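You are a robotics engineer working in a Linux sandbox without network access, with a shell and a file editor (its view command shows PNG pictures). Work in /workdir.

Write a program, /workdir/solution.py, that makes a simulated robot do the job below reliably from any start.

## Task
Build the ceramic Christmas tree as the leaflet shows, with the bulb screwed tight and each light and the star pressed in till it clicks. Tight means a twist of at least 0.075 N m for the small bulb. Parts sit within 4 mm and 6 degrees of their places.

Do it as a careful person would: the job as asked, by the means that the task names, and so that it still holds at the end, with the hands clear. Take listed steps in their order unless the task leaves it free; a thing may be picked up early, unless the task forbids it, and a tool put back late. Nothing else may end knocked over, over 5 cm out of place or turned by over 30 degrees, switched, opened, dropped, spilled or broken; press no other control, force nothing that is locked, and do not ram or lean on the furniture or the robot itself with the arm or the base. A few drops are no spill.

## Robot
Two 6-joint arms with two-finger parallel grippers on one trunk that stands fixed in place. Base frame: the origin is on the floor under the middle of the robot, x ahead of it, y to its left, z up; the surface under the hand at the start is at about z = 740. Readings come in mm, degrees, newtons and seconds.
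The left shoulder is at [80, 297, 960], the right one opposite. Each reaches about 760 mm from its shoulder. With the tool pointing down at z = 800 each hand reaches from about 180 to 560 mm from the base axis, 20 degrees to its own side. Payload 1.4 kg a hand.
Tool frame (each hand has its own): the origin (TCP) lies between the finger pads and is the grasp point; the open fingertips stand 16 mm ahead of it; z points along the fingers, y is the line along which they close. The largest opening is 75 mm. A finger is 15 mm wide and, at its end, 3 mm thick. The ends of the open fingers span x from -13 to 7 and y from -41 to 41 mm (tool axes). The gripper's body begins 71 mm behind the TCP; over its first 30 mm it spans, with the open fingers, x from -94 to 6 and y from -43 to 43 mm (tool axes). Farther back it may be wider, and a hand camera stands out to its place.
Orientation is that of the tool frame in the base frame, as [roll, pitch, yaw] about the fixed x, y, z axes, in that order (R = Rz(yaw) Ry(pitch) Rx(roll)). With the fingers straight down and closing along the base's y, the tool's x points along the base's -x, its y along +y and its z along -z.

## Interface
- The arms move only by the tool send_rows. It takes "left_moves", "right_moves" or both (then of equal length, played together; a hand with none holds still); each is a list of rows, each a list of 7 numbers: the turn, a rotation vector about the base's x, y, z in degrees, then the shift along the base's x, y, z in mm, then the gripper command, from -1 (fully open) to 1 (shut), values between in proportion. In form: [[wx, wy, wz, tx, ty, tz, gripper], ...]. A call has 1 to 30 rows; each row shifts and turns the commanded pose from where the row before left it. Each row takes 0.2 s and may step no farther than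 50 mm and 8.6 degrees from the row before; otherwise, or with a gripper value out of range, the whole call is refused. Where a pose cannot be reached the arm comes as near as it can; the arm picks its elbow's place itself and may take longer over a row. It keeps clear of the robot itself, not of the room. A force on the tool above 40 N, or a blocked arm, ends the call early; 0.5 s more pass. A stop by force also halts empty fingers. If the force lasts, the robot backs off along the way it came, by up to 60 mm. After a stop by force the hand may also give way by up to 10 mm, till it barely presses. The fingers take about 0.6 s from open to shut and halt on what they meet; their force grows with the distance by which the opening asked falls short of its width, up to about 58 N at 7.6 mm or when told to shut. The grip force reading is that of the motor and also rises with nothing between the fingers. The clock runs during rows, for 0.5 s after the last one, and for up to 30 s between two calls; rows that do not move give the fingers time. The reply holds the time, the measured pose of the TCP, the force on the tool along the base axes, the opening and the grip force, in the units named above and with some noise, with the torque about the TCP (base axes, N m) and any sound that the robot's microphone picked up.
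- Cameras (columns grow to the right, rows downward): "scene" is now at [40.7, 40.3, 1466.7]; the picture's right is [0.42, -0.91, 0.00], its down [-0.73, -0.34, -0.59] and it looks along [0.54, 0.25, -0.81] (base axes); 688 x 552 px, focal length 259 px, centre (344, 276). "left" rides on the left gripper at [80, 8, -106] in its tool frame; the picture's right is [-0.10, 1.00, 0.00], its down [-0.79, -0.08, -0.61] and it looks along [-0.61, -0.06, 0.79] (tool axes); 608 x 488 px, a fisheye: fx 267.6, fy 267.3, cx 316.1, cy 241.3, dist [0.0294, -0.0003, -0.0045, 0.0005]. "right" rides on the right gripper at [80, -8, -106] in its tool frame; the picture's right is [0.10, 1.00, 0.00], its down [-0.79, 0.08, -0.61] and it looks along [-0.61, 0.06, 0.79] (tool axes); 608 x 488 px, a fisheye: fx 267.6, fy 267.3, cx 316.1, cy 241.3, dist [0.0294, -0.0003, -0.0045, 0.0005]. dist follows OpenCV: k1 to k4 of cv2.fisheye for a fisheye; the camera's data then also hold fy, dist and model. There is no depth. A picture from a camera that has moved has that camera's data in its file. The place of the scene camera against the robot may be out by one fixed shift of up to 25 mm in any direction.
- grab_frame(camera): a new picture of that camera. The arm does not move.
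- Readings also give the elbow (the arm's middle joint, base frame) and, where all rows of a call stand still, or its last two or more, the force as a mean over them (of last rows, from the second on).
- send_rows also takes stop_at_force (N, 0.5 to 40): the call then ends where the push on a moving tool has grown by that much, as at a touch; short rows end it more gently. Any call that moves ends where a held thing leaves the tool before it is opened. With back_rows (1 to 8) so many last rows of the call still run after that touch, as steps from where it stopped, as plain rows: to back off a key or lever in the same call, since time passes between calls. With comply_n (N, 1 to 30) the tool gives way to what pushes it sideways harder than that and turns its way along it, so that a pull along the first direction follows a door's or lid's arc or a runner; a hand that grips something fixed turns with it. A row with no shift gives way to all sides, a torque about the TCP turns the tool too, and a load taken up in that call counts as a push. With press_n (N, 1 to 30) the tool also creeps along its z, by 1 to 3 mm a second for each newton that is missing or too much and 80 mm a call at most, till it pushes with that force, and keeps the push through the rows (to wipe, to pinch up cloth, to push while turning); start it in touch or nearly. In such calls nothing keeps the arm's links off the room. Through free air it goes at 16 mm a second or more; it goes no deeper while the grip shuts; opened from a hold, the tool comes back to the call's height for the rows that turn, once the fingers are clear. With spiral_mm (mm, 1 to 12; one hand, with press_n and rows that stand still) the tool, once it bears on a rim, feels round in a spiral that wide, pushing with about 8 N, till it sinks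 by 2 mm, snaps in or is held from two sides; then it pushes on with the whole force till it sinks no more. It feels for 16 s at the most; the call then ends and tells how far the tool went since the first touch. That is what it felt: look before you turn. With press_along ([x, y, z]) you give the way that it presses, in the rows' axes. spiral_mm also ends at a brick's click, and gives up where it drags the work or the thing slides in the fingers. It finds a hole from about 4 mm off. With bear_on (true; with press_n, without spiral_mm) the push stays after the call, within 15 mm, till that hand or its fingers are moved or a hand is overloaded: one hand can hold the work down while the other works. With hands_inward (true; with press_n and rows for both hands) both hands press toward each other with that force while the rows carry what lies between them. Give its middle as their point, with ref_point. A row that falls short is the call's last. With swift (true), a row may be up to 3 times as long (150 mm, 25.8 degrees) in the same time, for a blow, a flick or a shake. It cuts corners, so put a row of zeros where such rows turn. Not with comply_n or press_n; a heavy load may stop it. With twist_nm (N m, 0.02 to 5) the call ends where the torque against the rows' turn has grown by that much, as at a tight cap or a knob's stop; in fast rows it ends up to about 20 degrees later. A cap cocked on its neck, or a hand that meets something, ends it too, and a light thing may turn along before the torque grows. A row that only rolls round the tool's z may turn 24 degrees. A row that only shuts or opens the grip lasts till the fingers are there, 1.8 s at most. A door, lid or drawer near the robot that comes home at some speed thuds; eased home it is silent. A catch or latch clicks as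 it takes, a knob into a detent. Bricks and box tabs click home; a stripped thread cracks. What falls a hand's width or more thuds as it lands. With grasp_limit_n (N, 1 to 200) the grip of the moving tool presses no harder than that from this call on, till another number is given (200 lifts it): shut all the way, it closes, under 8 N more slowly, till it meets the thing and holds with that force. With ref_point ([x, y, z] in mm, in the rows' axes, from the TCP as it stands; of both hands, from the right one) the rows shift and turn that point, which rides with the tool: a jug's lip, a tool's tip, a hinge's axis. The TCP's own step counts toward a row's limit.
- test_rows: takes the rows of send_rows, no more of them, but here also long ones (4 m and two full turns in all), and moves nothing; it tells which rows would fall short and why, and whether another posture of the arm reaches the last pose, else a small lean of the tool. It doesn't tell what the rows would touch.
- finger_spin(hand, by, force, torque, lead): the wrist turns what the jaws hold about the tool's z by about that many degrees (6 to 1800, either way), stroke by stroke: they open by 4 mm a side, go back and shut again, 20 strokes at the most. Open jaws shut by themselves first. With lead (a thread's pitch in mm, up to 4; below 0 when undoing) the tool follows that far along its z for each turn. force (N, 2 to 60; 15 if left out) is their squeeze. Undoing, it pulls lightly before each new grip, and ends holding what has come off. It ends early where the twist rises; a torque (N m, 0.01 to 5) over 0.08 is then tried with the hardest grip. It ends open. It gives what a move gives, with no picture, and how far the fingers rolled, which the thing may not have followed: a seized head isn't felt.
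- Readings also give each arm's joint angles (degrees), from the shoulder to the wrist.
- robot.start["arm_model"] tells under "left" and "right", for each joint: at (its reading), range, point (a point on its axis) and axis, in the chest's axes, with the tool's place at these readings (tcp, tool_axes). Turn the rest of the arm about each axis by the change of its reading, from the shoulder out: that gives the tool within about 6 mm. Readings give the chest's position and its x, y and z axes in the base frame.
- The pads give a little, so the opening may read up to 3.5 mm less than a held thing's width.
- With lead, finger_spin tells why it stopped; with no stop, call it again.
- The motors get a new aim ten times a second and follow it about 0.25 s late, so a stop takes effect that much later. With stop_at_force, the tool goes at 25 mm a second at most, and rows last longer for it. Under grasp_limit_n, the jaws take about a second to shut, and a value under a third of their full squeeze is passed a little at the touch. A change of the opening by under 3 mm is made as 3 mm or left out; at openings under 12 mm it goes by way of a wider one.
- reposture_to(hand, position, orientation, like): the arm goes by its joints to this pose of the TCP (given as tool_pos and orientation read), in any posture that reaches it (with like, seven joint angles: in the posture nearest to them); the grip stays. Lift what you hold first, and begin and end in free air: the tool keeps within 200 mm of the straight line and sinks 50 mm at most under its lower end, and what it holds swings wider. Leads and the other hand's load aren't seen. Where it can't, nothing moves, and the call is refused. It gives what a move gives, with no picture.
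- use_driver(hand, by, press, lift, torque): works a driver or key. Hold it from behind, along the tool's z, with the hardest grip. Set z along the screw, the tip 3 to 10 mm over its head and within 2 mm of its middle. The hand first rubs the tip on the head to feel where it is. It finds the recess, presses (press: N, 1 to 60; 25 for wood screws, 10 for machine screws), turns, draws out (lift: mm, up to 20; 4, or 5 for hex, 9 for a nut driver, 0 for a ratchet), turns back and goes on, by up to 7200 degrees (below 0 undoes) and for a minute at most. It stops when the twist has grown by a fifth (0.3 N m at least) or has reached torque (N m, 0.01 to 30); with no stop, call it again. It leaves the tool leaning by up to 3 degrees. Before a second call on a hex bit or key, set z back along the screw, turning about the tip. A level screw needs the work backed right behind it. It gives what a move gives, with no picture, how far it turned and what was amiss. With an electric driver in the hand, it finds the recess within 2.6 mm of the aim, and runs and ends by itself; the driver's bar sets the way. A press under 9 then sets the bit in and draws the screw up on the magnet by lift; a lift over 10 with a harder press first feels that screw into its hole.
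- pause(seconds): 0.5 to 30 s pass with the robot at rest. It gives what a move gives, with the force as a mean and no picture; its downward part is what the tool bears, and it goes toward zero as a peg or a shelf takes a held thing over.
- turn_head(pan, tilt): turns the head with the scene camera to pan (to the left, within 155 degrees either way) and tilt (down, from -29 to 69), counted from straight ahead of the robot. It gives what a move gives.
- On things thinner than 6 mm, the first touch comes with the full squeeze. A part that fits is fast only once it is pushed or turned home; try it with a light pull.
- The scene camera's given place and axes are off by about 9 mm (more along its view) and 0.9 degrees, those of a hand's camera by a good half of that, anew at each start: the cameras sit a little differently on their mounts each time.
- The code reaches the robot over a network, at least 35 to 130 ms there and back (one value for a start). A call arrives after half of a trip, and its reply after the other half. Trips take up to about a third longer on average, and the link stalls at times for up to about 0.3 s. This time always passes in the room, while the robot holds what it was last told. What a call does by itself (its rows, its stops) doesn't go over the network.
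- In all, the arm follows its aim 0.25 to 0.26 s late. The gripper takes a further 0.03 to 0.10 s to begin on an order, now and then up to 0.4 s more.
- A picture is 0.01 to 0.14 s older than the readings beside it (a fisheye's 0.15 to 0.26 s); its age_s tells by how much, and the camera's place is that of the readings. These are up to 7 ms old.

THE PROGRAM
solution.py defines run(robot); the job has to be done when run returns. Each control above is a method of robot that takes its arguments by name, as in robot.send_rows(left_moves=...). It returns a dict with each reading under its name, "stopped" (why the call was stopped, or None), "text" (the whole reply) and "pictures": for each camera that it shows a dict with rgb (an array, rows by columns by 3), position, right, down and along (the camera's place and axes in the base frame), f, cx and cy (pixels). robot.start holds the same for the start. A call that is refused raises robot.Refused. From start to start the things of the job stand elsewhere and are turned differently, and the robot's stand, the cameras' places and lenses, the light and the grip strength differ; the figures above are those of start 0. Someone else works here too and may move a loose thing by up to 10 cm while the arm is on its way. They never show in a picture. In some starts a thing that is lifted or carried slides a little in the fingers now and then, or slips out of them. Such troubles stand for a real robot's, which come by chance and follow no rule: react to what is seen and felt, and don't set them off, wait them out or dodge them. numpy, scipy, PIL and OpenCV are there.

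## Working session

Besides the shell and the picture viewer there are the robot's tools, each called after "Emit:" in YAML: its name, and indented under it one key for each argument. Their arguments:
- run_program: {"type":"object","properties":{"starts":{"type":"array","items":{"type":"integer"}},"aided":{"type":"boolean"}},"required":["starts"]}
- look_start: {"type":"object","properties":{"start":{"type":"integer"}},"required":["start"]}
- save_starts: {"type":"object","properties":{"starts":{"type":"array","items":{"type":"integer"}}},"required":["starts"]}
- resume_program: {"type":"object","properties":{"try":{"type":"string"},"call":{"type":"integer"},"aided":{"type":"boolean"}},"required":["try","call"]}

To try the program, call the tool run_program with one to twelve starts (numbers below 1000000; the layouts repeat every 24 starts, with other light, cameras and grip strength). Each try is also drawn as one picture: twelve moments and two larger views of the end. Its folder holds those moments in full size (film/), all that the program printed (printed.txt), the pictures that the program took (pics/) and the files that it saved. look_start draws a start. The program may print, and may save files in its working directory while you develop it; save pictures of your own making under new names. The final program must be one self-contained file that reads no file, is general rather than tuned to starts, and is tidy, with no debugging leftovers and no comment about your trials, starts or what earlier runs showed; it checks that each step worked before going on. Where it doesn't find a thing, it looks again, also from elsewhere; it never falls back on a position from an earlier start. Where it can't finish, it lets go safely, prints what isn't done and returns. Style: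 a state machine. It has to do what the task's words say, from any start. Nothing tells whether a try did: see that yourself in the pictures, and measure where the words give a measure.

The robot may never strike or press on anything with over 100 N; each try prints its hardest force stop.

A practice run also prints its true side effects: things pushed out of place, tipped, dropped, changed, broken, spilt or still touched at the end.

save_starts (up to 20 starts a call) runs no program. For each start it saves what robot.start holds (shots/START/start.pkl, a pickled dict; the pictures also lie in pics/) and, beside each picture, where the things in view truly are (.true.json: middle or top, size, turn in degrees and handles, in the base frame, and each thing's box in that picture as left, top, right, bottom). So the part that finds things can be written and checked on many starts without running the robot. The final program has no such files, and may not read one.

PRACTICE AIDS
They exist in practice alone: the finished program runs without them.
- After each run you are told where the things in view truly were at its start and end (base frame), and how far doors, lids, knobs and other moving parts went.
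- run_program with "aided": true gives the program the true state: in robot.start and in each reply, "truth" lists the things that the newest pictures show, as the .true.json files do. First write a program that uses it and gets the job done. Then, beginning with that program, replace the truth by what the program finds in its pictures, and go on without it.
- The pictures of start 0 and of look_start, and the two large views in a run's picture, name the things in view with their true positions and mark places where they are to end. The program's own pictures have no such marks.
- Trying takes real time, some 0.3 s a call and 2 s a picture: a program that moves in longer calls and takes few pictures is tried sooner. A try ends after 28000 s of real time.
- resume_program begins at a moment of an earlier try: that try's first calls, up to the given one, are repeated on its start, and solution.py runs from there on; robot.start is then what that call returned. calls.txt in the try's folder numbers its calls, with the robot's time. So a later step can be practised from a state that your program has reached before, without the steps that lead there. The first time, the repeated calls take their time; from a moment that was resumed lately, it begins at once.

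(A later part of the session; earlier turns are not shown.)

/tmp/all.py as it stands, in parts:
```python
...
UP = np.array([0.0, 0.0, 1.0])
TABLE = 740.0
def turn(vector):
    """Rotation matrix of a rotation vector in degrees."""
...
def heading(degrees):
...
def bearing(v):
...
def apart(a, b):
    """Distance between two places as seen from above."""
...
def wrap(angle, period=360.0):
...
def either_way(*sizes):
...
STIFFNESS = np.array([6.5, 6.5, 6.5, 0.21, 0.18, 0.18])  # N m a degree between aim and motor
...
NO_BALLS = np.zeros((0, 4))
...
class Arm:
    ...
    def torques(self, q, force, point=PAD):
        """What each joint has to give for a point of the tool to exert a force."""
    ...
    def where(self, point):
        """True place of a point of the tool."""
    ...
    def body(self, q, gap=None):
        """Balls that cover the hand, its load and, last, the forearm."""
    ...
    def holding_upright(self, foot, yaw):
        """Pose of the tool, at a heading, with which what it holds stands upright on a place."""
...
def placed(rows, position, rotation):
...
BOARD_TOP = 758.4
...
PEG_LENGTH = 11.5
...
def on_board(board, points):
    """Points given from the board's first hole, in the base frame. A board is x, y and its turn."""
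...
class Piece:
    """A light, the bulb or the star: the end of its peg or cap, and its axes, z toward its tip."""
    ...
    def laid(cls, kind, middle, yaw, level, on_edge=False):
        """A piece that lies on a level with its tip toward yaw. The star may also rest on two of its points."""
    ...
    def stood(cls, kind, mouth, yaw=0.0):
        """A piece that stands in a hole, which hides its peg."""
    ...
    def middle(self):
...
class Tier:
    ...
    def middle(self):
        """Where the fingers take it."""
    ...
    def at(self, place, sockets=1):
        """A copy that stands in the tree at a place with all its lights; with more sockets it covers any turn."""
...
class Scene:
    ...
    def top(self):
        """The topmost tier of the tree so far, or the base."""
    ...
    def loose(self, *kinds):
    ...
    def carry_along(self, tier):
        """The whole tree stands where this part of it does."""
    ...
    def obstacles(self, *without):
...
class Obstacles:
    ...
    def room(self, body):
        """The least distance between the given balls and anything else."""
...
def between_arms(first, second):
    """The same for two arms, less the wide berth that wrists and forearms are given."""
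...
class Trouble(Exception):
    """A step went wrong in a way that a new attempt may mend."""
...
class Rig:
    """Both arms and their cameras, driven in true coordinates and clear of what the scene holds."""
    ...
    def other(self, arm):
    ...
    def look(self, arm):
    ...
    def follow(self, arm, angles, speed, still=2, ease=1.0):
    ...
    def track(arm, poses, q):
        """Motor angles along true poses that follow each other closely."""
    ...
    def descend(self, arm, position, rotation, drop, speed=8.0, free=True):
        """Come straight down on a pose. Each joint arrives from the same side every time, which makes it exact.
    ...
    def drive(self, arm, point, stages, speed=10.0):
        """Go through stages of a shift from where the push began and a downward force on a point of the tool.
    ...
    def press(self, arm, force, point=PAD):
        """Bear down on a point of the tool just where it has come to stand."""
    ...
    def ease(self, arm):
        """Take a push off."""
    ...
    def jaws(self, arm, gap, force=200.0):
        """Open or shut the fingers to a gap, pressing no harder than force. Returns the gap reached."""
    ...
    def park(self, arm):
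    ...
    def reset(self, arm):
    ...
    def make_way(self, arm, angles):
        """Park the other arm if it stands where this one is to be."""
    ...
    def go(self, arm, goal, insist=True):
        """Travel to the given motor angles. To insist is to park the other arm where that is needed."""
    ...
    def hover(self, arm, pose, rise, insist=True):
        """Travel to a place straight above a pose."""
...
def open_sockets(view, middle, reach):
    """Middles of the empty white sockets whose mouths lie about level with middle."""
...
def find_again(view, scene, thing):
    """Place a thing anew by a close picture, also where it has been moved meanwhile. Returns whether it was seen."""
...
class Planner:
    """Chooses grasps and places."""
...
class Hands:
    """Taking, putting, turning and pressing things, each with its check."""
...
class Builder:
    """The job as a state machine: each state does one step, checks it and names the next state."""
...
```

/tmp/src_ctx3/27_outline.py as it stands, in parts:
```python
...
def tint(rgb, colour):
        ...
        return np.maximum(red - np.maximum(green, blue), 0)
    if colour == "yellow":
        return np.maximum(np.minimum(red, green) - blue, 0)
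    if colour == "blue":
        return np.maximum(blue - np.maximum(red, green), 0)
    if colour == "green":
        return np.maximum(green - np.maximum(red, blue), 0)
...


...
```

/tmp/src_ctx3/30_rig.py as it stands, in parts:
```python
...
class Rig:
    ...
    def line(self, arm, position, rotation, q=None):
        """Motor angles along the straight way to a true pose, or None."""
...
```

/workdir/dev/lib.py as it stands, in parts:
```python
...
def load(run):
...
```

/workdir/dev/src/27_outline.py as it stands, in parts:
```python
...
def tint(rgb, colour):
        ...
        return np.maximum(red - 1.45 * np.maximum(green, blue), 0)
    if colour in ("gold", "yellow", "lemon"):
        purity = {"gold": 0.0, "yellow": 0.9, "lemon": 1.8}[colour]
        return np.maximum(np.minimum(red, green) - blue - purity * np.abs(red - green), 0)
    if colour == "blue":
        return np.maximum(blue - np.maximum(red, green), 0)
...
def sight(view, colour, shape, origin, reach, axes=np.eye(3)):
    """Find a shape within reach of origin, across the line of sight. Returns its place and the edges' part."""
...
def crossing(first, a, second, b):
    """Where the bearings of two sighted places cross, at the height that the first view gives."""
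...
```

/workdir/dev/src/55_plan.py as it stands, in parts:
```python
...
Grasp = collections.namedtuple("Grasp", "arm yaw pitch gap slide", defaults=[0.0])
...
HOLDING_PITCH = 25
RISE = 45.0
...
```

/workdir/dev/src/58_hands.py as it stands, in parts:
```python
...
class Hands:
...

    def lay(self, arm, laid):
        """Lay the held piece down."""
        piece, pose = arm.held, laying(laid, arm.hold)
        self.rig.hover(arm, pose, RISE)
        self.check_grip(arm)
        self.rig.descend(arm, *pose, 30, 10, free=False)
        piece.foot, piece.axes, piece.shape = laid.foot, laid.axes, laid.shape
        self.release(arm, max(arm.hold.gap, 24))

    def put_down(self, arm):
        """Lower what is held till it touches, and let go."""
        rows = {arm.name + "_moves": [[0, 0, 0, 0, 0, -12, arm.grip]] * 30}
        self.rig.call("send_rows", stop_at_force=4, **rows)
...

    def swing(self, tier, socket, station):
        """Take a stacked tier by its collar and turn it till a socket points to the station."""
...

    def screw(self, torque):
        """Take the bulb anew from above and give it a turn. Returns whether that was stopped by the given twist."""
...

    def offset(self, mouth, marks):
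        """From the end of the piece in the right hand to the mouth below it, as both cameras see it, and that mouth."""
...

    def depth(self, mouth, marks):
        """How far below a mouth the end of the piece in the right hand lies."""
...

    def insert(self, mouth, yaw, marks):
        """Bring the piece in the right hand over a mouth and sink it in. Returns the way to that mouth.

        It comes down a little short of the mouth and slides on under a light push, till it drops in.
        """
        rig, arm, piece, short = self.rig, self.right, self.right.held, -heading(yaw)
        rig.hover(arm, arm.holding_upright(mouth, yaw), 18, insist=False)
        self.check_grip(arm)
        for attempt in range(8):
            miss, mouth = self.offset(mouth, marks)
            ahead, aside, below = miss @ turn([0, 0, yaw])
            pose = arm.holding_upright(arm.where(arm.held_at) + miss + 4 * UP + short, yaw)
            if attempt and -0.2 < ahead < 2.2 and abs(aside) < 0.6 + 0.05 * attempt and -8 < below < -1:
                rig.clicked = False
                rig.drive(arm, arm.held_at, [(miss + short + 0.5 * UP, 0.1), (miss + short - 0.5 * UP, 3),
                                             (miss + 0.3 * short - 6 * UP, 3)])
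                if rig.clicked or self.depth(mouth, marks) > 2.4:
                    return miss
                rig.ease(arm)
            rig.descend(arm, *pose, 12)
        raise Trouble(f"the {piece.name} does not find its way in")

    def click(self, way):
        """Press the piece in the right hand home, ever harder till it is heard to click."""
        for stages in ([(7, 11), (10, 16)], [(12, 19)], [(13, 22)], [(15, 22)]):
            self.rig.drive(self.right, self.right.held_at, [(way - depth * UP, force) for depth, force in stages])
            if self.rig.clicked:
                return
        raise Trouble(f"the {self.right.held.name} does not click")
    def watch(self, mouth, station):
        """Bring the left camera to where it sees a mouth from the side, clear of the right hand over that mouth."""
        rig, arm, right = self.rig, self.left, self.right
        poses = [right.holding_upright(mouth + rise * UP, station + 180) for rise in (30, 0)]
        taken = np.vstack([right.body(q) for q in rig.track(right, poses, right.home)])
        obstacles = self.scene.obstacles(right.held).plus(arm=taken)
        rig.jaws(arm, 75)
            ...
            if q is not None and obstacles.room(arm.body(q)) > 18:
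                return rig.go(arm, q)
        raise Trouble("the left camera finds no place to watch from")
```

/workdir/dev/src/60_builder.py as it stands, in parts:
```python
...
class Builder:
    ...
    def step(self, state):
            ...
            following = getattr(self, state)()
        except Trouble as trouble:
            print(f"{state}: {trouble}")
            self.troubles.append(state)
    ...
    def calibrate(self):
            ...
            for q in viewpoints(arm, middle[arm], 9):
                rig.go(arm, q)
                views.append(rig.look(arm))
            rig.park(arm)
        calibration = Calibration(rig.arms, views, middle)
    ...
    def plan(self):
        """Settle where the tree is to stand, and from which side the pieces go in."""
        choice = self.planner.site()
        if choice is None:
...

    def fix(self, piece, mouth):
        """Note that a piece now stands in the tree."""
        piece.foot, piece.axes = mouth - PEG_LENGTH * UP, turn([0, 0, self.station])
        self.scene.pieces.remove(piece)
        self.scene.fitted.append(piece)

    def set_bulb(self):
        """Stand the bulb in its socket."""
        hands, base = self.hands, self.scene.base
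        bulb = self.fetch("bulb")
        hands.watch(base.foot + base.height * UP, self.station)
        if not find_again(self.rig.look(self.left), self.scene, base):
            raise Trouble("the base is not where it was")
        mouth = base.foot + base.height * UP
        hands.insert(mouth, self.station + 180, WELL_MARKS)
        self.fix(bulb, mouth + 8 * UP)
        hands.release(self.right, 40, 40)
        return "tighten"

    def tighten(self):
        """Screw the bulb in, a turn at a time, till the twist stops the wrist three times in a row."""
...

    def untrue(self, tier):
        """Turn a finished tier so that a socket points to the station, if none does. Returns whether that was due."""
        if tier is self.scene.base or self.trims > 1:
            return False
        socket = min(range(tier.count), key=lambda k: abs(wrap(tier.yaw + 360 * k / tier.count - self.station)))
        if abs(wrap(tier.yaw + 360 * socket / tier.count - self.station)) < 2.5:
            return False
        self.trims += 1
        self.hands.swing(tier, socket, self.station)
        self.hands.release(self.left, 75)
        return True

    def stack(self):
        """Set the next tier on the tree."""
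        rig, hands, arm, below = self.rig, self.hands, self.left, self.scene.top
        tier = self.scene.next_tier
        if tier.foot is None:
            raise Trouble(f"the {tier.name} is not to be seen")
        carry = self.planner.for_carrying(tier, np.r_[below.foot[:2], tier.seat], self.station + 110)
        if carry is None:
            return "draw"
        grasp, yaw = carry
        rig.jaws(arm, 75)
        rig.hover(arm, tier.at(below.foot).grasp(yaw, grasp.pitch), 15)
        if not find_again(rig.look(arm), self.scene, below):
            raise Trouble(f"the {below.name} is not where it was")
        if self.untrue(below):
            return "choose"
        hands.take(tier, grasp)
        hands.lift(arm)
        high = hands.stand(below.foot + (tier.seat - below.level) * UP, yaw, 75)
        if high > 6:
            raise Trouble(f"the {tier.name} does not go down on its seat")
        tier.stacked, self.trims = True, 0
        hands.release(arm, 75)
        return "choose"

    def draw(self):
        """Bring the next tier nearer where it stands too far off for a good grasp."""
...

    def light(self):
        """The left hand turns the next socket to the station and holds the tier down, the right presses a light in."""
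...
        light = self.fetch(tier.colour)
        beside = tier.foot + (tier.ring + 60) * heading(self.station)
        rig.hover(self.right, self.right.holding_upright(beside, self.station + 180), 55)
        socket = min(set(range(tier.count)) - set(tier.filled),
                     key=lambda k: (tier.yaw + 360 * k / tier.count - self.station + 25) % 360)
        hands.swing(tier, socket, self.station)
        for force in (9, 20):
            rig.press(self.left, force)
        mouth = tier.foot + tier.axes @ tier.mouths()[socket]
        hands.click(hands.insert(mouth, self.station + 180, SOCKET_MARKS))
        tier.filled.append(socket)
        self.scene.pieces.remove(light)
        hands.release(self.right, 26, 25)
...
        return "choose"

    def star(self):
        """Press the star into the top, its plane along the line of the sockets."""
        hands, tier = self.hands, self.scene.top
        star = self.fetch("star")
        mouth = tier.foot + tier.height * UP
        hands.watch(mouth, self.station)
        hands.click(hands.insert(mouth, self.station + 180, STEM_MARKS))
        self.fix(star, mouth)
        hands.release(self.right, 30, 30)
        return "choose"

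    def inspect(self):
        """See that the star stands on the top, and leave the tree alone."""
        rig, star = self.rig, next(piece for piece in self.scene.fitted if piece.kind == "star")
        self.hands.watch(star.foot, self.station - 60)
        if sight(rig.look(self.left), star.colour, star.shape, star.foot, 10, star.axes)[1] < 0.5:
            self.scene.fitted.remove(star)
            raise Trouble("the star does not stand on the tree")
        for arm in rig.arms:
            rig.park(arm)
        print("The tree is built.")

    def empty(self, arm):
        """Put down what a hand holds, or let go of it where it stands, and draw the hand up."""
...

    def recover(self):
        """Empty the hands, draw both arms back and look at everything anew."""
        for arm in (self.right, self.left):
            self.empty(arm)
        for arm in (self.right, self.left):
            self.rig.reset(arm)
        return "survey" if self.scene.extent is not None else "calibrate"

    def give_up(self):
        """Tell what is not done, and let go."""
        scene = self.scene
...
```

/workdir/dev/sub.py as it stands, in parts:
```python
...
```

```bash
cd /workdir/dev; cat > t.py <<'E'
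from sub import *
sub('src/27_outline.py','''    if colour in ("gold", "yellow", "lemon"):
        purity = {"gold": 0.0, "yellow": 0.9, "lemon": 1.8}[colour]
        return np.maximum(np.minimum(red, green) - blue - purity * np.abs(red - green), 0)
''','''    if colour == "yellow":
        return np.maximum(np.minimum(red, green) - blue - 0.9 * np.abs(red - green), 0)
    if colour == "gold":
        return np.maximum(np.minimum(red, green) - blue, 0)
''')
cut('src/58_hands.py','    def lay(','    def put_down','''    def lay(self, arm, laid):
        """Lay the held piece down."""
        piece, (position, rotation) = arm.held, laying(laid, arm.hold)
        bulk = placed(arm.bulk, position, rotation)
        position = position + max(laid.middle[2] - laid.radius - (bulk[:, 2] - bulk[:, 3]).min() - 1, 0) * UP
        self.rig.hover(arm, (position, rotation), RISE)
        self.check_grip(arm)
        self.rig.descend(arm, position, rotation, 30, 10, free=False)
        piece.foot, piece.axes, piece.shape = laid.foot, laid.axes, laid.shape
        self.release(arm, max(arm.hold.gap, 24))

''')
cut('src/58_hands.py','    def swing(','    def screw','''    def swing(self, tier, socket, station, side=90):
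        """Take a stacked tier by its collar and turn it till a socket points to the station.

        The hand ends with its heading so many degrees to the side of the station.
        """
        rig, arm, gap = self.rig, self.left, min(75, tier.width + 35)

        def due():
            return wrap(station - tier.yaw - 360 * socket / tier.count)

        for _ in range(5):
            start = np.clip(side - due(), 50, 185)
            self.take(tier, Grasp(arm, station + start, HOLDING_PITCH, gap))
            by = np.clip(due(), side - start - 10, side - start + 10)
            poses = [tier.grasp(station + start + by * k, HOLDING_PITCH, 2)
                     for k in np.linspace(0, 1, 3 + int(abs(by) / 10))]
            angles = rig.track(arm, poses, arm.q)
            rig.make_way(arm, angles[::2])
            if abs(by) > 1:
                arm.weight = tier.weight
                rig.follow(arm, angles, 20, 2, 1.5)
                arm.weight = 0.0
                tier.axes = turn([0, 0, bearing(arm.pose()[1] @ arm.held_axes[:, 0])])
            if abs(due()) < 5:
                return
            self.release(arm, gap)
        raise Trouble(f"the {tier.name} does not turn")

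''')
cut('src/58_hands.py','    def offset(','    def depth','''    def offset(self, mouths, marks):
        """The way from the end of the piece in the right hand to a mouth, and that mouth as each camera sees it."""
        arm, piece = self.right, self.right.held
        near, far = self.rig.look(arm), self.rig.look(self.left)
        end, axes = near.tool_at + near.tool_axes @ arm.held_at, near.tool_axes @ arm.held_axes
        mouths = [sight(near, *marks[0], mouths[0], 10), sight(far, *marks[1], mouths[1], 2.5)]
        ends = [sight(near, piece.end_colour, piece.end, end, 10, axes)]
        ends.append(sight(far, piece.end_colour, piece.end, ends[0][0] + mouths[1][0] - mouths[0][0], 7, axes))
        if min(mouths[0][1], mouths[1][1], ends[0][1], ends[1][1] + 0.15) < 0.45:
            raise Trouble(f"the {piece.name} and its place are not seen well enough")
        arm.held_at = near.tool_axes.T @ (ends[0][0] - near.tool_at)
        end, mouth = (crossing(near, a[0], far, b[0]) for a, b in (ends, mouths))
        return mouth - end, [place for place, _ in mouths]

''')
cut('src/58_hands.py','    def insert(','    def click','''    def insert(self, mouth, yaw, marks):
        """Sink the piece in the right hand into a mouth that the left camera has found. Returns the way to it.

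        It comes down a little short of the mouth and slides on under a light push, till it drops in.
        """
        rig, arm, piece, short = self.rig, self.right, self.right.held, -heading(yaw)
        rig.hover(arm, arm.holding_upright(mouth, yaw), 18, insist=False)
        self.check_grip(arm)
        mouths, leeways = [mouth, mouth], itertools.cycle(either_way(1.2))
        leeway = next(leeways)
        for attempt in range(12):
            miss, mouths = self.offset(mouths, marks)
            miss, slack = miss - leeway * short, 0.1 * min(attempt, 6)
            ahead, aside, below = miss @ turn([0, 0, yaw])
            correction = (miss + 4 * UP + short) * (1.0 if attempt < 2 else 0.6)
            pose = arm.holding_upright(arm.where(arm.held_at) + correction, yaw)
            if attempt and abs(ahead - 1) < 1.1 + slack and abs(aside) < 0.55 + slack and -8 < below < -1:
                rig.clicked = False
                rig.drive(arm, arm.held_at, [(miss + short + 0.5 * UP, 0.1), (miss + short - 0.5 * UP, 3),
                                             (miss + 0.3 * short - 6 * UP, 3)])
                if rig.clicked or self.depth(mouths[0], marks) > 2.4:
                    return miss
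                rig.ease(arm)
                leeway = next(leeways)
            rig.descend(arm, *pose, 12)
        raise Trouble(f"the {piece.name} does not find its way in")

''')
sub('src/58_hands.py','''        poses = [right.holding_upright(mouth + rise * UP, station + 180) for rise in (30, 0)]
        taken = np.vstack([right.body(q) for q in rig.track(right, poses, right.home)])
''','''        poses = [right.holding_upright(mouth + rise * UP, station + 180) for rise in (18, 0) if right.held]
        taken = np.vstack([NO_BALLS] + [right.body(q) for q in rig.track(right, poses, right.home)])
''')
sub('src/58_hands.py','''                return rig.go(arm, q)
''','''                rig.go(arm, q)
                return rig.look(arm)
''')
sub('src/58_hands.py','''"""Bring the left camera to where it sees a mouth from the side, clear of the right hand over that mouth."""''','''"""The left camera's view of a mouth from the side, from where it leaves room for the right hand's piece."""''')
# builder
cut('src/60_builder.py','    def fix(','    def tighten','''    def fix(self, piece, mouth):
        """Note that the piece in the right hand now stands in the tree."""
        piece.foot, piece.axes = mouth - PEG_LENGTH * UP, self.right.pose()[1] @ self.right.held_axes
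        self.scene.pieces.remove(piece)
        self.scene.fitted.append(piece)

    def set_bulb(self):
        """Stand the bulb in its socket."""
        hands, base = self.hands, self.scene.base
        bulb = self.fetch("bulb")
        if not find_again(hands.watch(base.foot + base.height * UP, self.station), self.scene, base):
            raise Trouble("the base is not where it was")
        mouth = base.foot + base.height * UP
        hands.insert(mouth, self.station + 180, WELL_MARKS)
        self.fix(bulb, mouth + 8 * UP)
        hands.release(self.right, 40, 40)
        return "tighten"

''')
cut('src/60_builder.py','    def untrue(','    def draw','''    def untrue(self, tier):
        """Look at the top of the tree, and if no socket points to the station, turn one there and return True."""
        if not find_again(self.rig.look(self.left), self.scene, tier):
            raise Trouble(f"the {tier.name} is not where it was")
        self.scene.carry_along(tier)
        if tier is self.scene.base or self.trims > 2:
            return False
        socket = min(range(tier.count), key=lambda k: abs(wrap(tier.yaw + 360 * k / tier.count - self.station)))
        if abs(wrap(tier.yaw + 360 * socket / tier.count - self.station)) < 2.5:
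            return False
        self.trims += 1
        self.hands.swing(tier, socket, self.station)
        self.hands.release(self.left, 75)
        return True

    def stack(self):
        """Set the next tier on the tree."""
        rig, hands, arm, below, tier = self.rig, self.hands, self.left, self.scene.top, self.scene.next_tier
        if tier.foot is None:
            raise Trouble(f"the {tier.name} is not to be seen")
        carry = self.planner.for_carrying(tier, np.r_[below.foot[:2], tier.seat], self.station + 110)
        if carry is None:
            return "draw"
        grasp, yaw = carry
        rig.jaws(arm, 75)
        if tier.level == TABLE:
            rig.hover(arm, tier.at(below.foot).grasp(yaw, grasp.pitch), 15)
            if self.untrue(below):
                return "choose"
        hands.take(tier, grasp)
        hands.lift(arm)
        if hands.stand(below.foot + (tier.seat - below.level) * UP, yaw, 75) > 6:
            raise Trouble(f"the {tier.name} does not go down on its seat")
        tier.stacked, tier.level, self.trims = True, tier.seat, 0
        hands.release(arm, 75)
        return "choose"

''')
cut('src/60_builder.py','    def light(','    def empty','''    def light(self):
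        """The left hand turns the next socket to the station and holds the tier down, the right presses a light in."""
        rig, hands, tier = self.rig, self.hands, self.scene.top
        light = self.fetch(tier.colour)
        beside = tier.foot + (tier.ring + 60) * heading(self.station)
        rig.hover(self.right, self.right.holding_upright(beside, self.station + 180), 55)
        socket = min(set(range(tier.count)) - set(tier.filled),
                     key=lambda k: (tier.yaw + 360 * k / tier.count - self.station + 25) % 360)
        hands.swing(tier, socket, self.station, 90 + 12 * (len(self.troubles) % 3 == 2))
        for force in (9, 20):
            rig.press(self.left, force)
        mouths = open_sockets(rig.look(self.left), tier.socket(socket), 28)
        if not len(mouths):
            raise Trouble(f"no open socket of the {tier.name} is to be seen")
        mouth = min(mouths, key=lambda mouth: apart(mouth, tier.socket(socket)))
        hands.click(hands.insert(mouth, self.station + 180, SOCKET_MARKS))
        tier.filled.append(socket)
        self.scene.pieces.remove(light)
        hands.release(self.right, 26, 25)
        hands.release(self.left, min(75, tier.width + 35))
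        return "choose"

    def star(self):
        """Press the star into the top, its plane along a line of the sockets."""
        rig, hands, tier = self.rig, self.hands, self.scene.top
        rig.jaws(self.left, 75)
        rig.hover(self.left, tier.grasp(self.station + 110, HOLDING_PITCH), 60)
        if self.untrue(tier):
            return "choose"
        star, mouth = self.fetch("star"), tier.foot + tier.height * UP
        mouth = sight(hands.watch(mouth, self.station), *STEM_MARKS[1], mouth, 10)[0]
        hands.click(hands.insert(mouth, self.station + 180, STEM_MARKS))
        self.fix(star, mouth)
        hands.release(self.right, star.width + 35, 30)
        return "inspect"

    def inspect(self):
        """See that the star stands on the top, and turn it with its tier if it has gone in across the sockets' line."""
        rig, hands, tier, star = self.rig, self.hands, self.scene.top, self.scene.fitted[-1]
        rig.park(self.right)
        if abs(wrap(star.yaw - self.station, 180)) > 45:
            socket = min(range(4), key=lambda k: abs(wrap(tier.yaw + 90 * k - self.station + 90)))
            hands.swing(tier, socket, self.station, 180)
            star.axes = turn([0, 0, self.station])
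            hands.release(self.left, 75)
        view, model = hands.watch(star.foot, self.station), Piece.stood("star", star.foot + PEG_LENGTH * UP, star.yaw)
        if sight(view, star.colour, model.shape, model.foot, 10, model.axes)[1] < 0.5:
            self.scene.fitted.remove(star)
            raise Trouble("the star does not stand on the tree")
        rig.park(self.left)
        print("The tree is built.")

''')
cut('src/60_builder.py','    def recover(','    def give_up','''    def recover(self):
        """Empty the hands, draw both arms back and look at everything anew. If that has failed, the left goes first."""
        arms = self.rig.arms if self.troubles[-1] == "recover" and len(self.troubles) % 2 else self.rig.arms[::-1]
        for arm in arms:
            self.empty(arm)
        for arm in arms:
            self.rig.reset(arm)
        return "survey" if self.scene.extent is not None else "calibrate"

''')
sub('src/60_builder.py','except Trouble as trouble:\n            print','except (Trouble, ValueError, cv2.error) as trouble:\n            print')
sub('src/60_builder.py','choice = self.planner.site()','choice = self.planner.site(self.site)')
E
python3 t.py; grep -n "def site" -A22 src/55_plan.py
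```

```text
191:    def site(self):
192-        """The nearest place for the base at which both arms can do all their work, and its station. Or None."""
193-        scene, base = self.scene, self.scene.base
194-        fixed = scene.obstacles(base, *[piece for piece in scene.pieces if piece.kind != "star"])
195-
196-        def cost(place):
197-            return apart(place, base.foot) + 40 * len(self.in_the_way(place))
198-
199-        grid = [base.foot + [x, y, 0] for x in range(-192, 100, 12) for y in range(-192, 157, 12)]
200-        for place in sorted(grid, key=cost):
201-            moved = apart(place, base.foot) > 1
202-            rim = np.array([[*place[:2], 790, 0]]) + [[*(85 * heading(a)), 0] for a in range(0, 360, 15)]
203-            near, far = apart(place, self.left.foot), apart(place, self.right.foot)
204-            if 320 + 10 * moved < near < 470 - 15 * moved and far < 660 - 15 * moved:
205-                if not moved or (fixed.room(rim - [0, 0, 28, 0]) > 15 and fixed.room(rim) > 25):
206-                    station = self.station(place, fixed)
207-                    if station is not None:
208-                        return place, station
209-        return None
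210-
211-    def in_the_way(self, place):
212-        """The pieces that the base would come near on its way to a place."""
213-        start = self.scene.base.foot
```

```bash
cd /workdir/dev; cat > t.py <<'E'
from sub import *
cut('src/60_builder.py','        self.fix(star, mouth)','    def empty','''        self.fix(star, mouth)
        across = abs(wrap(star.yaw - self.station, 180)) > 45
        tier.axes = turn([0, 0, self.station - 90 * across + wrap(tier.yaw - self.station, 90)])
        hands.release(self.right, self.right.gap + 24, 30)
        return "inspect"

    def inspect(self):
        """Turn the star with its tier if it has gone in across the sockets' line, and see that it stands on the top."""
        rig, hands, tier, star = self.rig, self.hands, self.scene.top, self.scene.fitted[-1]
        rig.park(self.right)
        if abs(wrap(tier.yaw - self.station)) > 5:
            hands.swing(tier, 0, self.station, 180)
            star.axes = tier.axes
            hands.release(self.left, 75)
        model = Piece.stood("star", tier.foot + tier.height * UP, self.station)
        if sight(hands.watch(model.foot, self.station), star.colour, model.shape, model.foot, 10, model.axes)[1] < 0.5:
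            self.scene.fitted.remove(star)
            raise Trouble("the star does not stand on the tree")
        rig.park(self.left)
        print("The tree is built.")

''')
cut('src/55_plan.py','    def site(self)','    def in_the_way','''    def site(self):
        """The nearest place for the base at which both arms can do all their work, and its station. Or None."""
        scene, base = self.scene, self.scene.base
        fixed = scene.obstacles(base, *[piece for piece in scene.pieces if piece.kind != "star"])

        def cost(place):
            return apart(place, base.foot) + 40 * len(self.in_the_way(place))

        for step, margin in ((12, 1.0), (7, 0.4)):
            grid = [base.foot + [x, y, 0] for x in np.arange(-28, 15) * step for y in np.arange(-28, 23) * step]
            for place in sorted((place for place in grid if apart(place, base.foot) < 250), key=cost):
                moved = margin * (apart(place, base.foot) > 1)
                rim = np.array([[*place[:2], 790, 0]]) + [[*(85 * heading(a)), 0] for a in range(0, 360, 15)]
                near, far = apart(place, self.left.foot), apart(place, self.right.foot)
                if 320 + 10 * moved < near < 470 - 15 * moved and far < 660 - 15 * moved:
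                    if not moved or min(fixed.room(rim - [0, 0, 28, 0]), fixed.room(rim) - 10) > 15 * margin:
                        station = self.station(place, fixed)
                        if station is not None:
                            return place, station
        return None

''')
sub('src/60_builder.py','self.planner.site(self.site)','self.planner.site()')
E
python3 t.py; (python3 dry.py 0 1 2 3 4 5 6 7 8 9 10 11 > /tmp/dry0.txt &  python3 dry.py 12 13 14 15 16 17 18 19 20 21 22 23 > /tmp/dry1.txt; wait); cat /tmp/dry0.txt /tmp/dry1.txt | cut -c1-330
```

```text
0 13s station -125 blL reL yeL blL/0/10/13/-14 yeL yeL baL/-8/20/75/0 @(-48,-12) buR . laL/19/20/75/0>0 ... reR . reR/-90/45/56/0 . reR . miL/52/20/75/0>0 ... yeL . yeR . smL/30/50/75/0>0 .. blR . blL ..
1 14s station -127 reL reL reL/-15/25/24/0 yeL/-90/25/56/0 reL/-90/45/56/0 baL/-6/20/75/0 @(-12,-48) buL . laL/16/20/75/0>0 .... reR . reL/15/35/24/0 . miL/49/20/75/0>0 ... yeL . yeR/-15/45/24/0 . smL/31/50/75/0>0 blR . blR . blL . blR ..
2 15s station -142 yeL blL reL yeL/-90/50/56/0 baL/-9/20/75/0 @(-108,-36) buR . laL/17/20/75/0>0 .. reR . reR/-15/45/24/0 . reL . reR . miL/44/20/75/0>0 .. yeR . yeL . yeL/0/10/21/0 . DRAW smL/33/78/75/2 129 smL/33/40/75/0>0 .. blR . blL ..
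3 12s station -143 reL/-90/25/56/0 reL yeL/-15/45/24/0 buR . laL/6/20/75/0>0 ... reR . reR . reL . miL/37/20/75/0>0 ... yeR . yeR . DRAW smL/24/55/75/2 130 smL/24/30/75/0>0 blR . blL . blL . blL ..
4 14s station -121 yeL reL/0/10/21/7 blL blL baL/7/20/75/0 @(-84,-108) buR . laL/34/20/75/0>0 ... reR . reL . reR . miL/63/20/75/0>0 . yeR . yeR . yeL . yeR . smL/49/50/75/0>0 .. blR . blL ..
5 15s station -127 blL reL yeL yeL buL/-90/10/67/0 . laL/18/20/75/0>0 .. reR . reL . reR . reL . miL/47/20/75/0>0 .. yeR . yeR . yeL/-90/45/56/0 . smL/22/50/75/0>0 . blL . blL . blL ..
6 14s station -127 blL buL reL blL/0/25/21/-7 baL/-7/20/75/0 @(-36,-36) . laL/21/20/75/0>0 ... reL . reL . reR . miL/52/20/75/0>0 yeL . yeL/-15/45/24/0 . yeL . yeL . yeR/-90/25/56/0 . smL/37/40/75/0>0 .. blR . blL ..
7 16s station -131 yeL/30/10/27/-7 blL reR/-90/45/56/0 buR . laL/18/20/75/0>0 ... reR . reL . reR/-90/25/56/0 . miL/53/20/75/0>0 . yeL . yeL . yeR . yeL . smL/33/40/75/0>0 .. blR/0/10/21/0 . blL ..
8 13s station -143 yeL reL yeL baL/-17/20/75/0 @(-84,36) buR . laL/13/20/75/0>0 ... reR . reL . reR . miL/41/20/75/0>0 .. yeL . yeL . yeR/-90/35/56/0 . DRAW smL/20/65/75/2 130 smL/20/40/75/0>0 blL . blL . blL/30/50/27/0 . blL ..
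9 13s station -146 blL baL/-24/20/75/0 @(-24,0) buR . laL/1/20/75/0>0 ... reR . reR . reR . miL/21/20/75/0>0 . yeR . yeR . yeR . yeR . smL/19/50/75/0>0 . blL . blR . blR/-90/50/56/0 ..
10 18s station -124 reL buL . laL/20/20/75/0>0 ... reL . reL . reL . miL/41/20/75/0>0 .. yeL . yeR . yeR . DRAW smL/31/70/75/2 129 smL/31/40/75/0>0 blR . blL . blL/-15/25/24/0 . blR ..
11 18s station -139 blL buR . laL/6/20/75/0>0 . reL . reR . reR . reL . reR . miL/38/20/75/0>0 . yeR/0/10/21/0 . yeR . yeR/-15/45/24/0 . yeR . smL/29/30/75/0>0 . blR . blL . blL/0/10/21/0 ..
12 11s station -131 blL blL reL yeL reL baL/-11/20/75/0 @(-48,-24) buR . laL/13/20/75/0>0 ... reR . reL . reR/-90/45/56/0 . miL/38/20/75/0>0 .. yeL . yeL . yeL . smL/32/50/75/0>0 .. blR . blL/-90/10/56/0 ..
13 17s station -130 yeL buL reL reL/-90/35/56/0 reL/-90/50/56/0 RAKEl33 RAKEl33 blL/-90/45/56/0>PARK baL/-1/20/75/0 @(-48,-96) . laL/17/20/75/0>0 ... reR . reL . reL . miL/52/20/75/0>0 ... yeR . yeR/-90/50/56/0 . smL/41/50/75/0>0 blL . blL . blL . blL ..
14 15s station -126 reL/15/45/24/0 RAKEl33 RAKEl33 yeL/89/50/56/0 . laL/19/20/75/0>0 .. reL/-15/25/24/0 . reL . reL . reL . miL/43/20/75/0>0 .. yeR . yeL . yeL . DRAW smL/32/70/75/2 130 smL/32/40/75/0>0 .. blR . blL ..
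15 20s station -133 yeL reL blL blL/-90/50/56/0 RAKEl33 yeR/15/50/24/0 RAKEr33 RAKEr33 RAKEr33 baL/-17/20/75/0 @(-48,12) blL/-30/50/27/-7 buR . laL/10/20/75/0>0 . reR . reR . reL . reR . reR/-30/50/27/0 . miL/33/20/75/0>0 ... yeL/0/35/21/0 . yeL . DRAW smL/30/55/75/2 130 smL/30/30/75/0>0 ... blR ..
16 19s station -127 blL blL buR . laL/11/20/75/0>0 . reL . reL>PARK reL . reR . reL . reL . miL/52/20/75/0>0 . yeR . yeL . yeL . yeR/-90/45/56/0 . smL/29/30/75/0>0 .. blR . blL ..
17 15s station -122 blL blL yeL baL/-1/20/75/0 @(-72,-48) . laL/30/20/75/0>0 reR . reR/-30/45/27/0 . reL . reL . reL . reL/0/10/13/-14 . miL/53/30/75/0>0 . yeR . yeL/15/25/24/0 . yeL . yeL/-30/45/27/0 . DRAW smL/36/65/75/2 130 smL/36/40/75/0>0 .. blR/-15/45/24/0 . blR ..
18 18s station -132 blL/15/35/24/0 yeL/15/45/24/0 buR . laL/8/20/75/0>0 . reR . reR . reL>PARK reL . reL . reR . miL/47/20/75/0>0 . yeR . yeL . yeL . yeL . DRAW smL/28/60/75/2 129 smL/28/30/75/0>0 . blR . blR/-90/35/56/0 . blR ..
19 11s station -156 reL/15/35/24/0 yeL buR . laL/2/20/75/0>0 ... reR/0/35/21/0 . reL . reR/-90/50/56/0 . miL/35/20/75/0>0 .. yeL . yeL . yeL . smL/21/50/75/0>0 . blR . blR/-90/35/56/0 . blL ..
20 21s station -128 buR/-90/45/67/0 . laL/17/20/75/0>0 . reR . reR . reR/0/-10/21/7 . reL/0/10/13/-14 . reL/15/25/24/0 . miL/57/20/75/0>0 yeL . yeR . yeL/15/-10/24/0 . yeR . yeR/15/-10/24/0 . smL/38/20/75/0>0 blR . blL . blL/-15/25/24/0 . blL ..
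21 17s station -144 yeL yeL baL/-26/20/75/0 @(-36,24) buR . laL/4/20/75/0>0 .. reR . reR . reR . reL . miL/31/20/75/0>0 .. yeR . yeR . yeR . smL/22/30/75/0>0 blR . blR . blL . blL ..
22 12s station -121 yeL reL reL buL yeL reL/-90/45/56/0 baL/3/20/75/0 @(-144,-84) . laL/23/30/75/0>0 ... reL . reR . reL . miL/52/40/75/0>0 ... yeL . yeL . DRAW smL/41/70/75/2 130 smL/41/40/75/0>0 blR . blR . blR . blL ..
23 12s station -144 reL yeL blL/-15/35/24/-7 blL/-90/50/56/0>PARK reR/-90/45/56/0 baL/-22/20/75/0 @(-12,24) buR . laL/5/20/75/0>0 ... reR/-90/25/56/0 . reL . reR . miL/43/20/75/0>0 . yeR . yeR . yeL . yeL . smL/18/40/75/0>0 .. blL . blL ..
```

```bash
cd /workdir/dev; cat > mock.py <<'E'
# whole job against a kinematic mock: python3 mock.py LAYOUT... [flat|edge]
import lib,time,traceback
from plot import *
SC=pickle.load(open('/workdir/dev/scenes.pkl','rb')); G=lib.__dict__; M={}
def send(s,arm,aims,still,**o):
    M['calls']+=1+len(aims)//30; M['rows']+=len(aims)+still
    o=s.other(arm); ob=o.body(o.q)
    for q in aims[::2]+aims[-1:]:
        d=between_arms(arm.body(q),ob)
        if d<M['arm'][0]: M['arm']=(round(d),M['state'],arm.name)
    if aims: arm.aim=np.array(aims[-1]); arm.q=arm.aim-arm.torques(arm.aim,arm.weight*UP)/STIFFNESS
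Rig.send=send
def jaws(s,arm,gap,force=200):
    M['calls']+=1; arm.gap=gap if gap else M.pop('w',0); return arm.gap
Rig.jaws=jaws
def drive(s,arm,*a): M['calls']+=1; s.clicked=True
Rig.drive=drive; Rig.press=drive
def look(s,a): M['calls']+=1; return 1
Rig.look=look
Rig.call=lambda s,c,**k: dict(stopped='twist',text='')
_take=Hands.take
def take(s,t,g,**k): M['w']=t.width; return _take(s,t,g,**k)
Hands.take=take
_screw=Hands.screw
def screw(s,t): M['w']=21; return _screw(s,t)
Hands.screw=screw
_rake=Hands.rake
def rake(s,p,st): _rake(s,p,st); p.foot=p.foot+st.pull/2
Hands.rake=rake
Hands.offset=lambda s,mouths,marks:(mouths[0]-s.right.where(s.right.held_at),mouths)
G['find_again']=lambda *a:True; G['sight']=lambda v,c,sh,o,*a:(o,1.0); G['open_sockets']=lambda v,m,r:[m]; G['take_stock']=lambda *a:None
def mock(n,mode=None):
    sc,L,R=copy.deepcopy(SC[n]); b=Builder.__new__(Builder); b.scene=sc; b.left,b.right=L,R; b.planner=Planner(sc,L,R)
    b.rig=Rig.__new__(Rig); b.rig.scene=sc; b.rig.left,b.rig.right=b.rig.arms=(L,R); b.rig.clicked=False; b.hands=Hands(b.rig,sc)
    for a in (L,R): a.lag={1:np.zeros(6),-1:np.zeros(6)}; a.force=np.zeros(3); a.aim=a.q.copy()
    b.site=b.station=None; b.surveys=b.trims=0; b.troubles=[]; b.ready=b.tight=False
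    M.update(calls=0,rows=0,arm=(999,)); state='choose'; t0=time.time()
    while state and len(b.troubles)<4:
        if state=='star' and mode:
            s=sc.loose('star')[0]; l=Piece.laid('star',np.array([330,100,0]) if mode=='flat' else on_board(sc.board,[30,-90,0]),37*n,TABLE if mode=='flat' else BOARD_TOP,mode=='edge'); s.foot,s.axes=l.foot,l.axes; mode=None
        M['state']=state; state=b.step(state)
    print(n,'%.0fs'%(time.time()-t0),state,M['calls'],M['rows'],M['arm'],flush=True)
if __name__=='__main__':
    for n in sys.argv[1:]:
        try: mock(int(n.split(':')[0]),(n.split(':')+[None])[1])
        except Exception: traceback.print_exc()
E
python3 -m pyflakes /tmp/all.py 2>&1 | head; (python3 mock.py 0 2:flat 4:edge > /tmp/dry0.txt 2>&1 &  python3 mock.py 13 22:flat 6 > /tmp/dry1.txt 2>&1; wait); cat /tmp/dry0.txt /tmp/dry1.txt | cut -c1-330
```

```text
python3.13: No module named pyflakes
clear: the blue light is not well in the fingers
clear: the blue light is not well in the fingers
clear: the blue light is not well in the fingers
clear: the blue light is not well in the fingers
0 17s recover 162 1212 (178, 'survey', 'right')
inspect: the left arm finds no clear way
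recover: the left arm finds no clear way
recover: a pose lies out of the left arm's reach
recover: a pose lies out of the left arm's reach
2 29s recover 724 5144 (-2, 'light', 'right')
The tree is built.
4 26s None 681 4941 (-2, 'light', 'right')
set_bulb: the bulb does not find its way in
set_bulb: the bulb does not find its way in
set_bulb: the bulb does not find its way in
set_bulb: the bulb does not find its way in
13 16s recover 270 2198 (29, 'recover', 'right')
set_bulb: the bulb does not find its way in
set_bulb: the bulb does not find its way in
set_bulb: the bulb does not find its way in
set_bulb: the bulb does not find its way in
22 13s recover 264 2092 (36, 'set_bulb', 'right')
set_bulb: the bulb does not find its way in
set_bulb: the bulb does not find its way in
set_bulb: the bulb does not find its way in
set_bulb: the bulb does not find its way in
6 11s recover 243 1889 (27, 'set_bulb', 'right')
```

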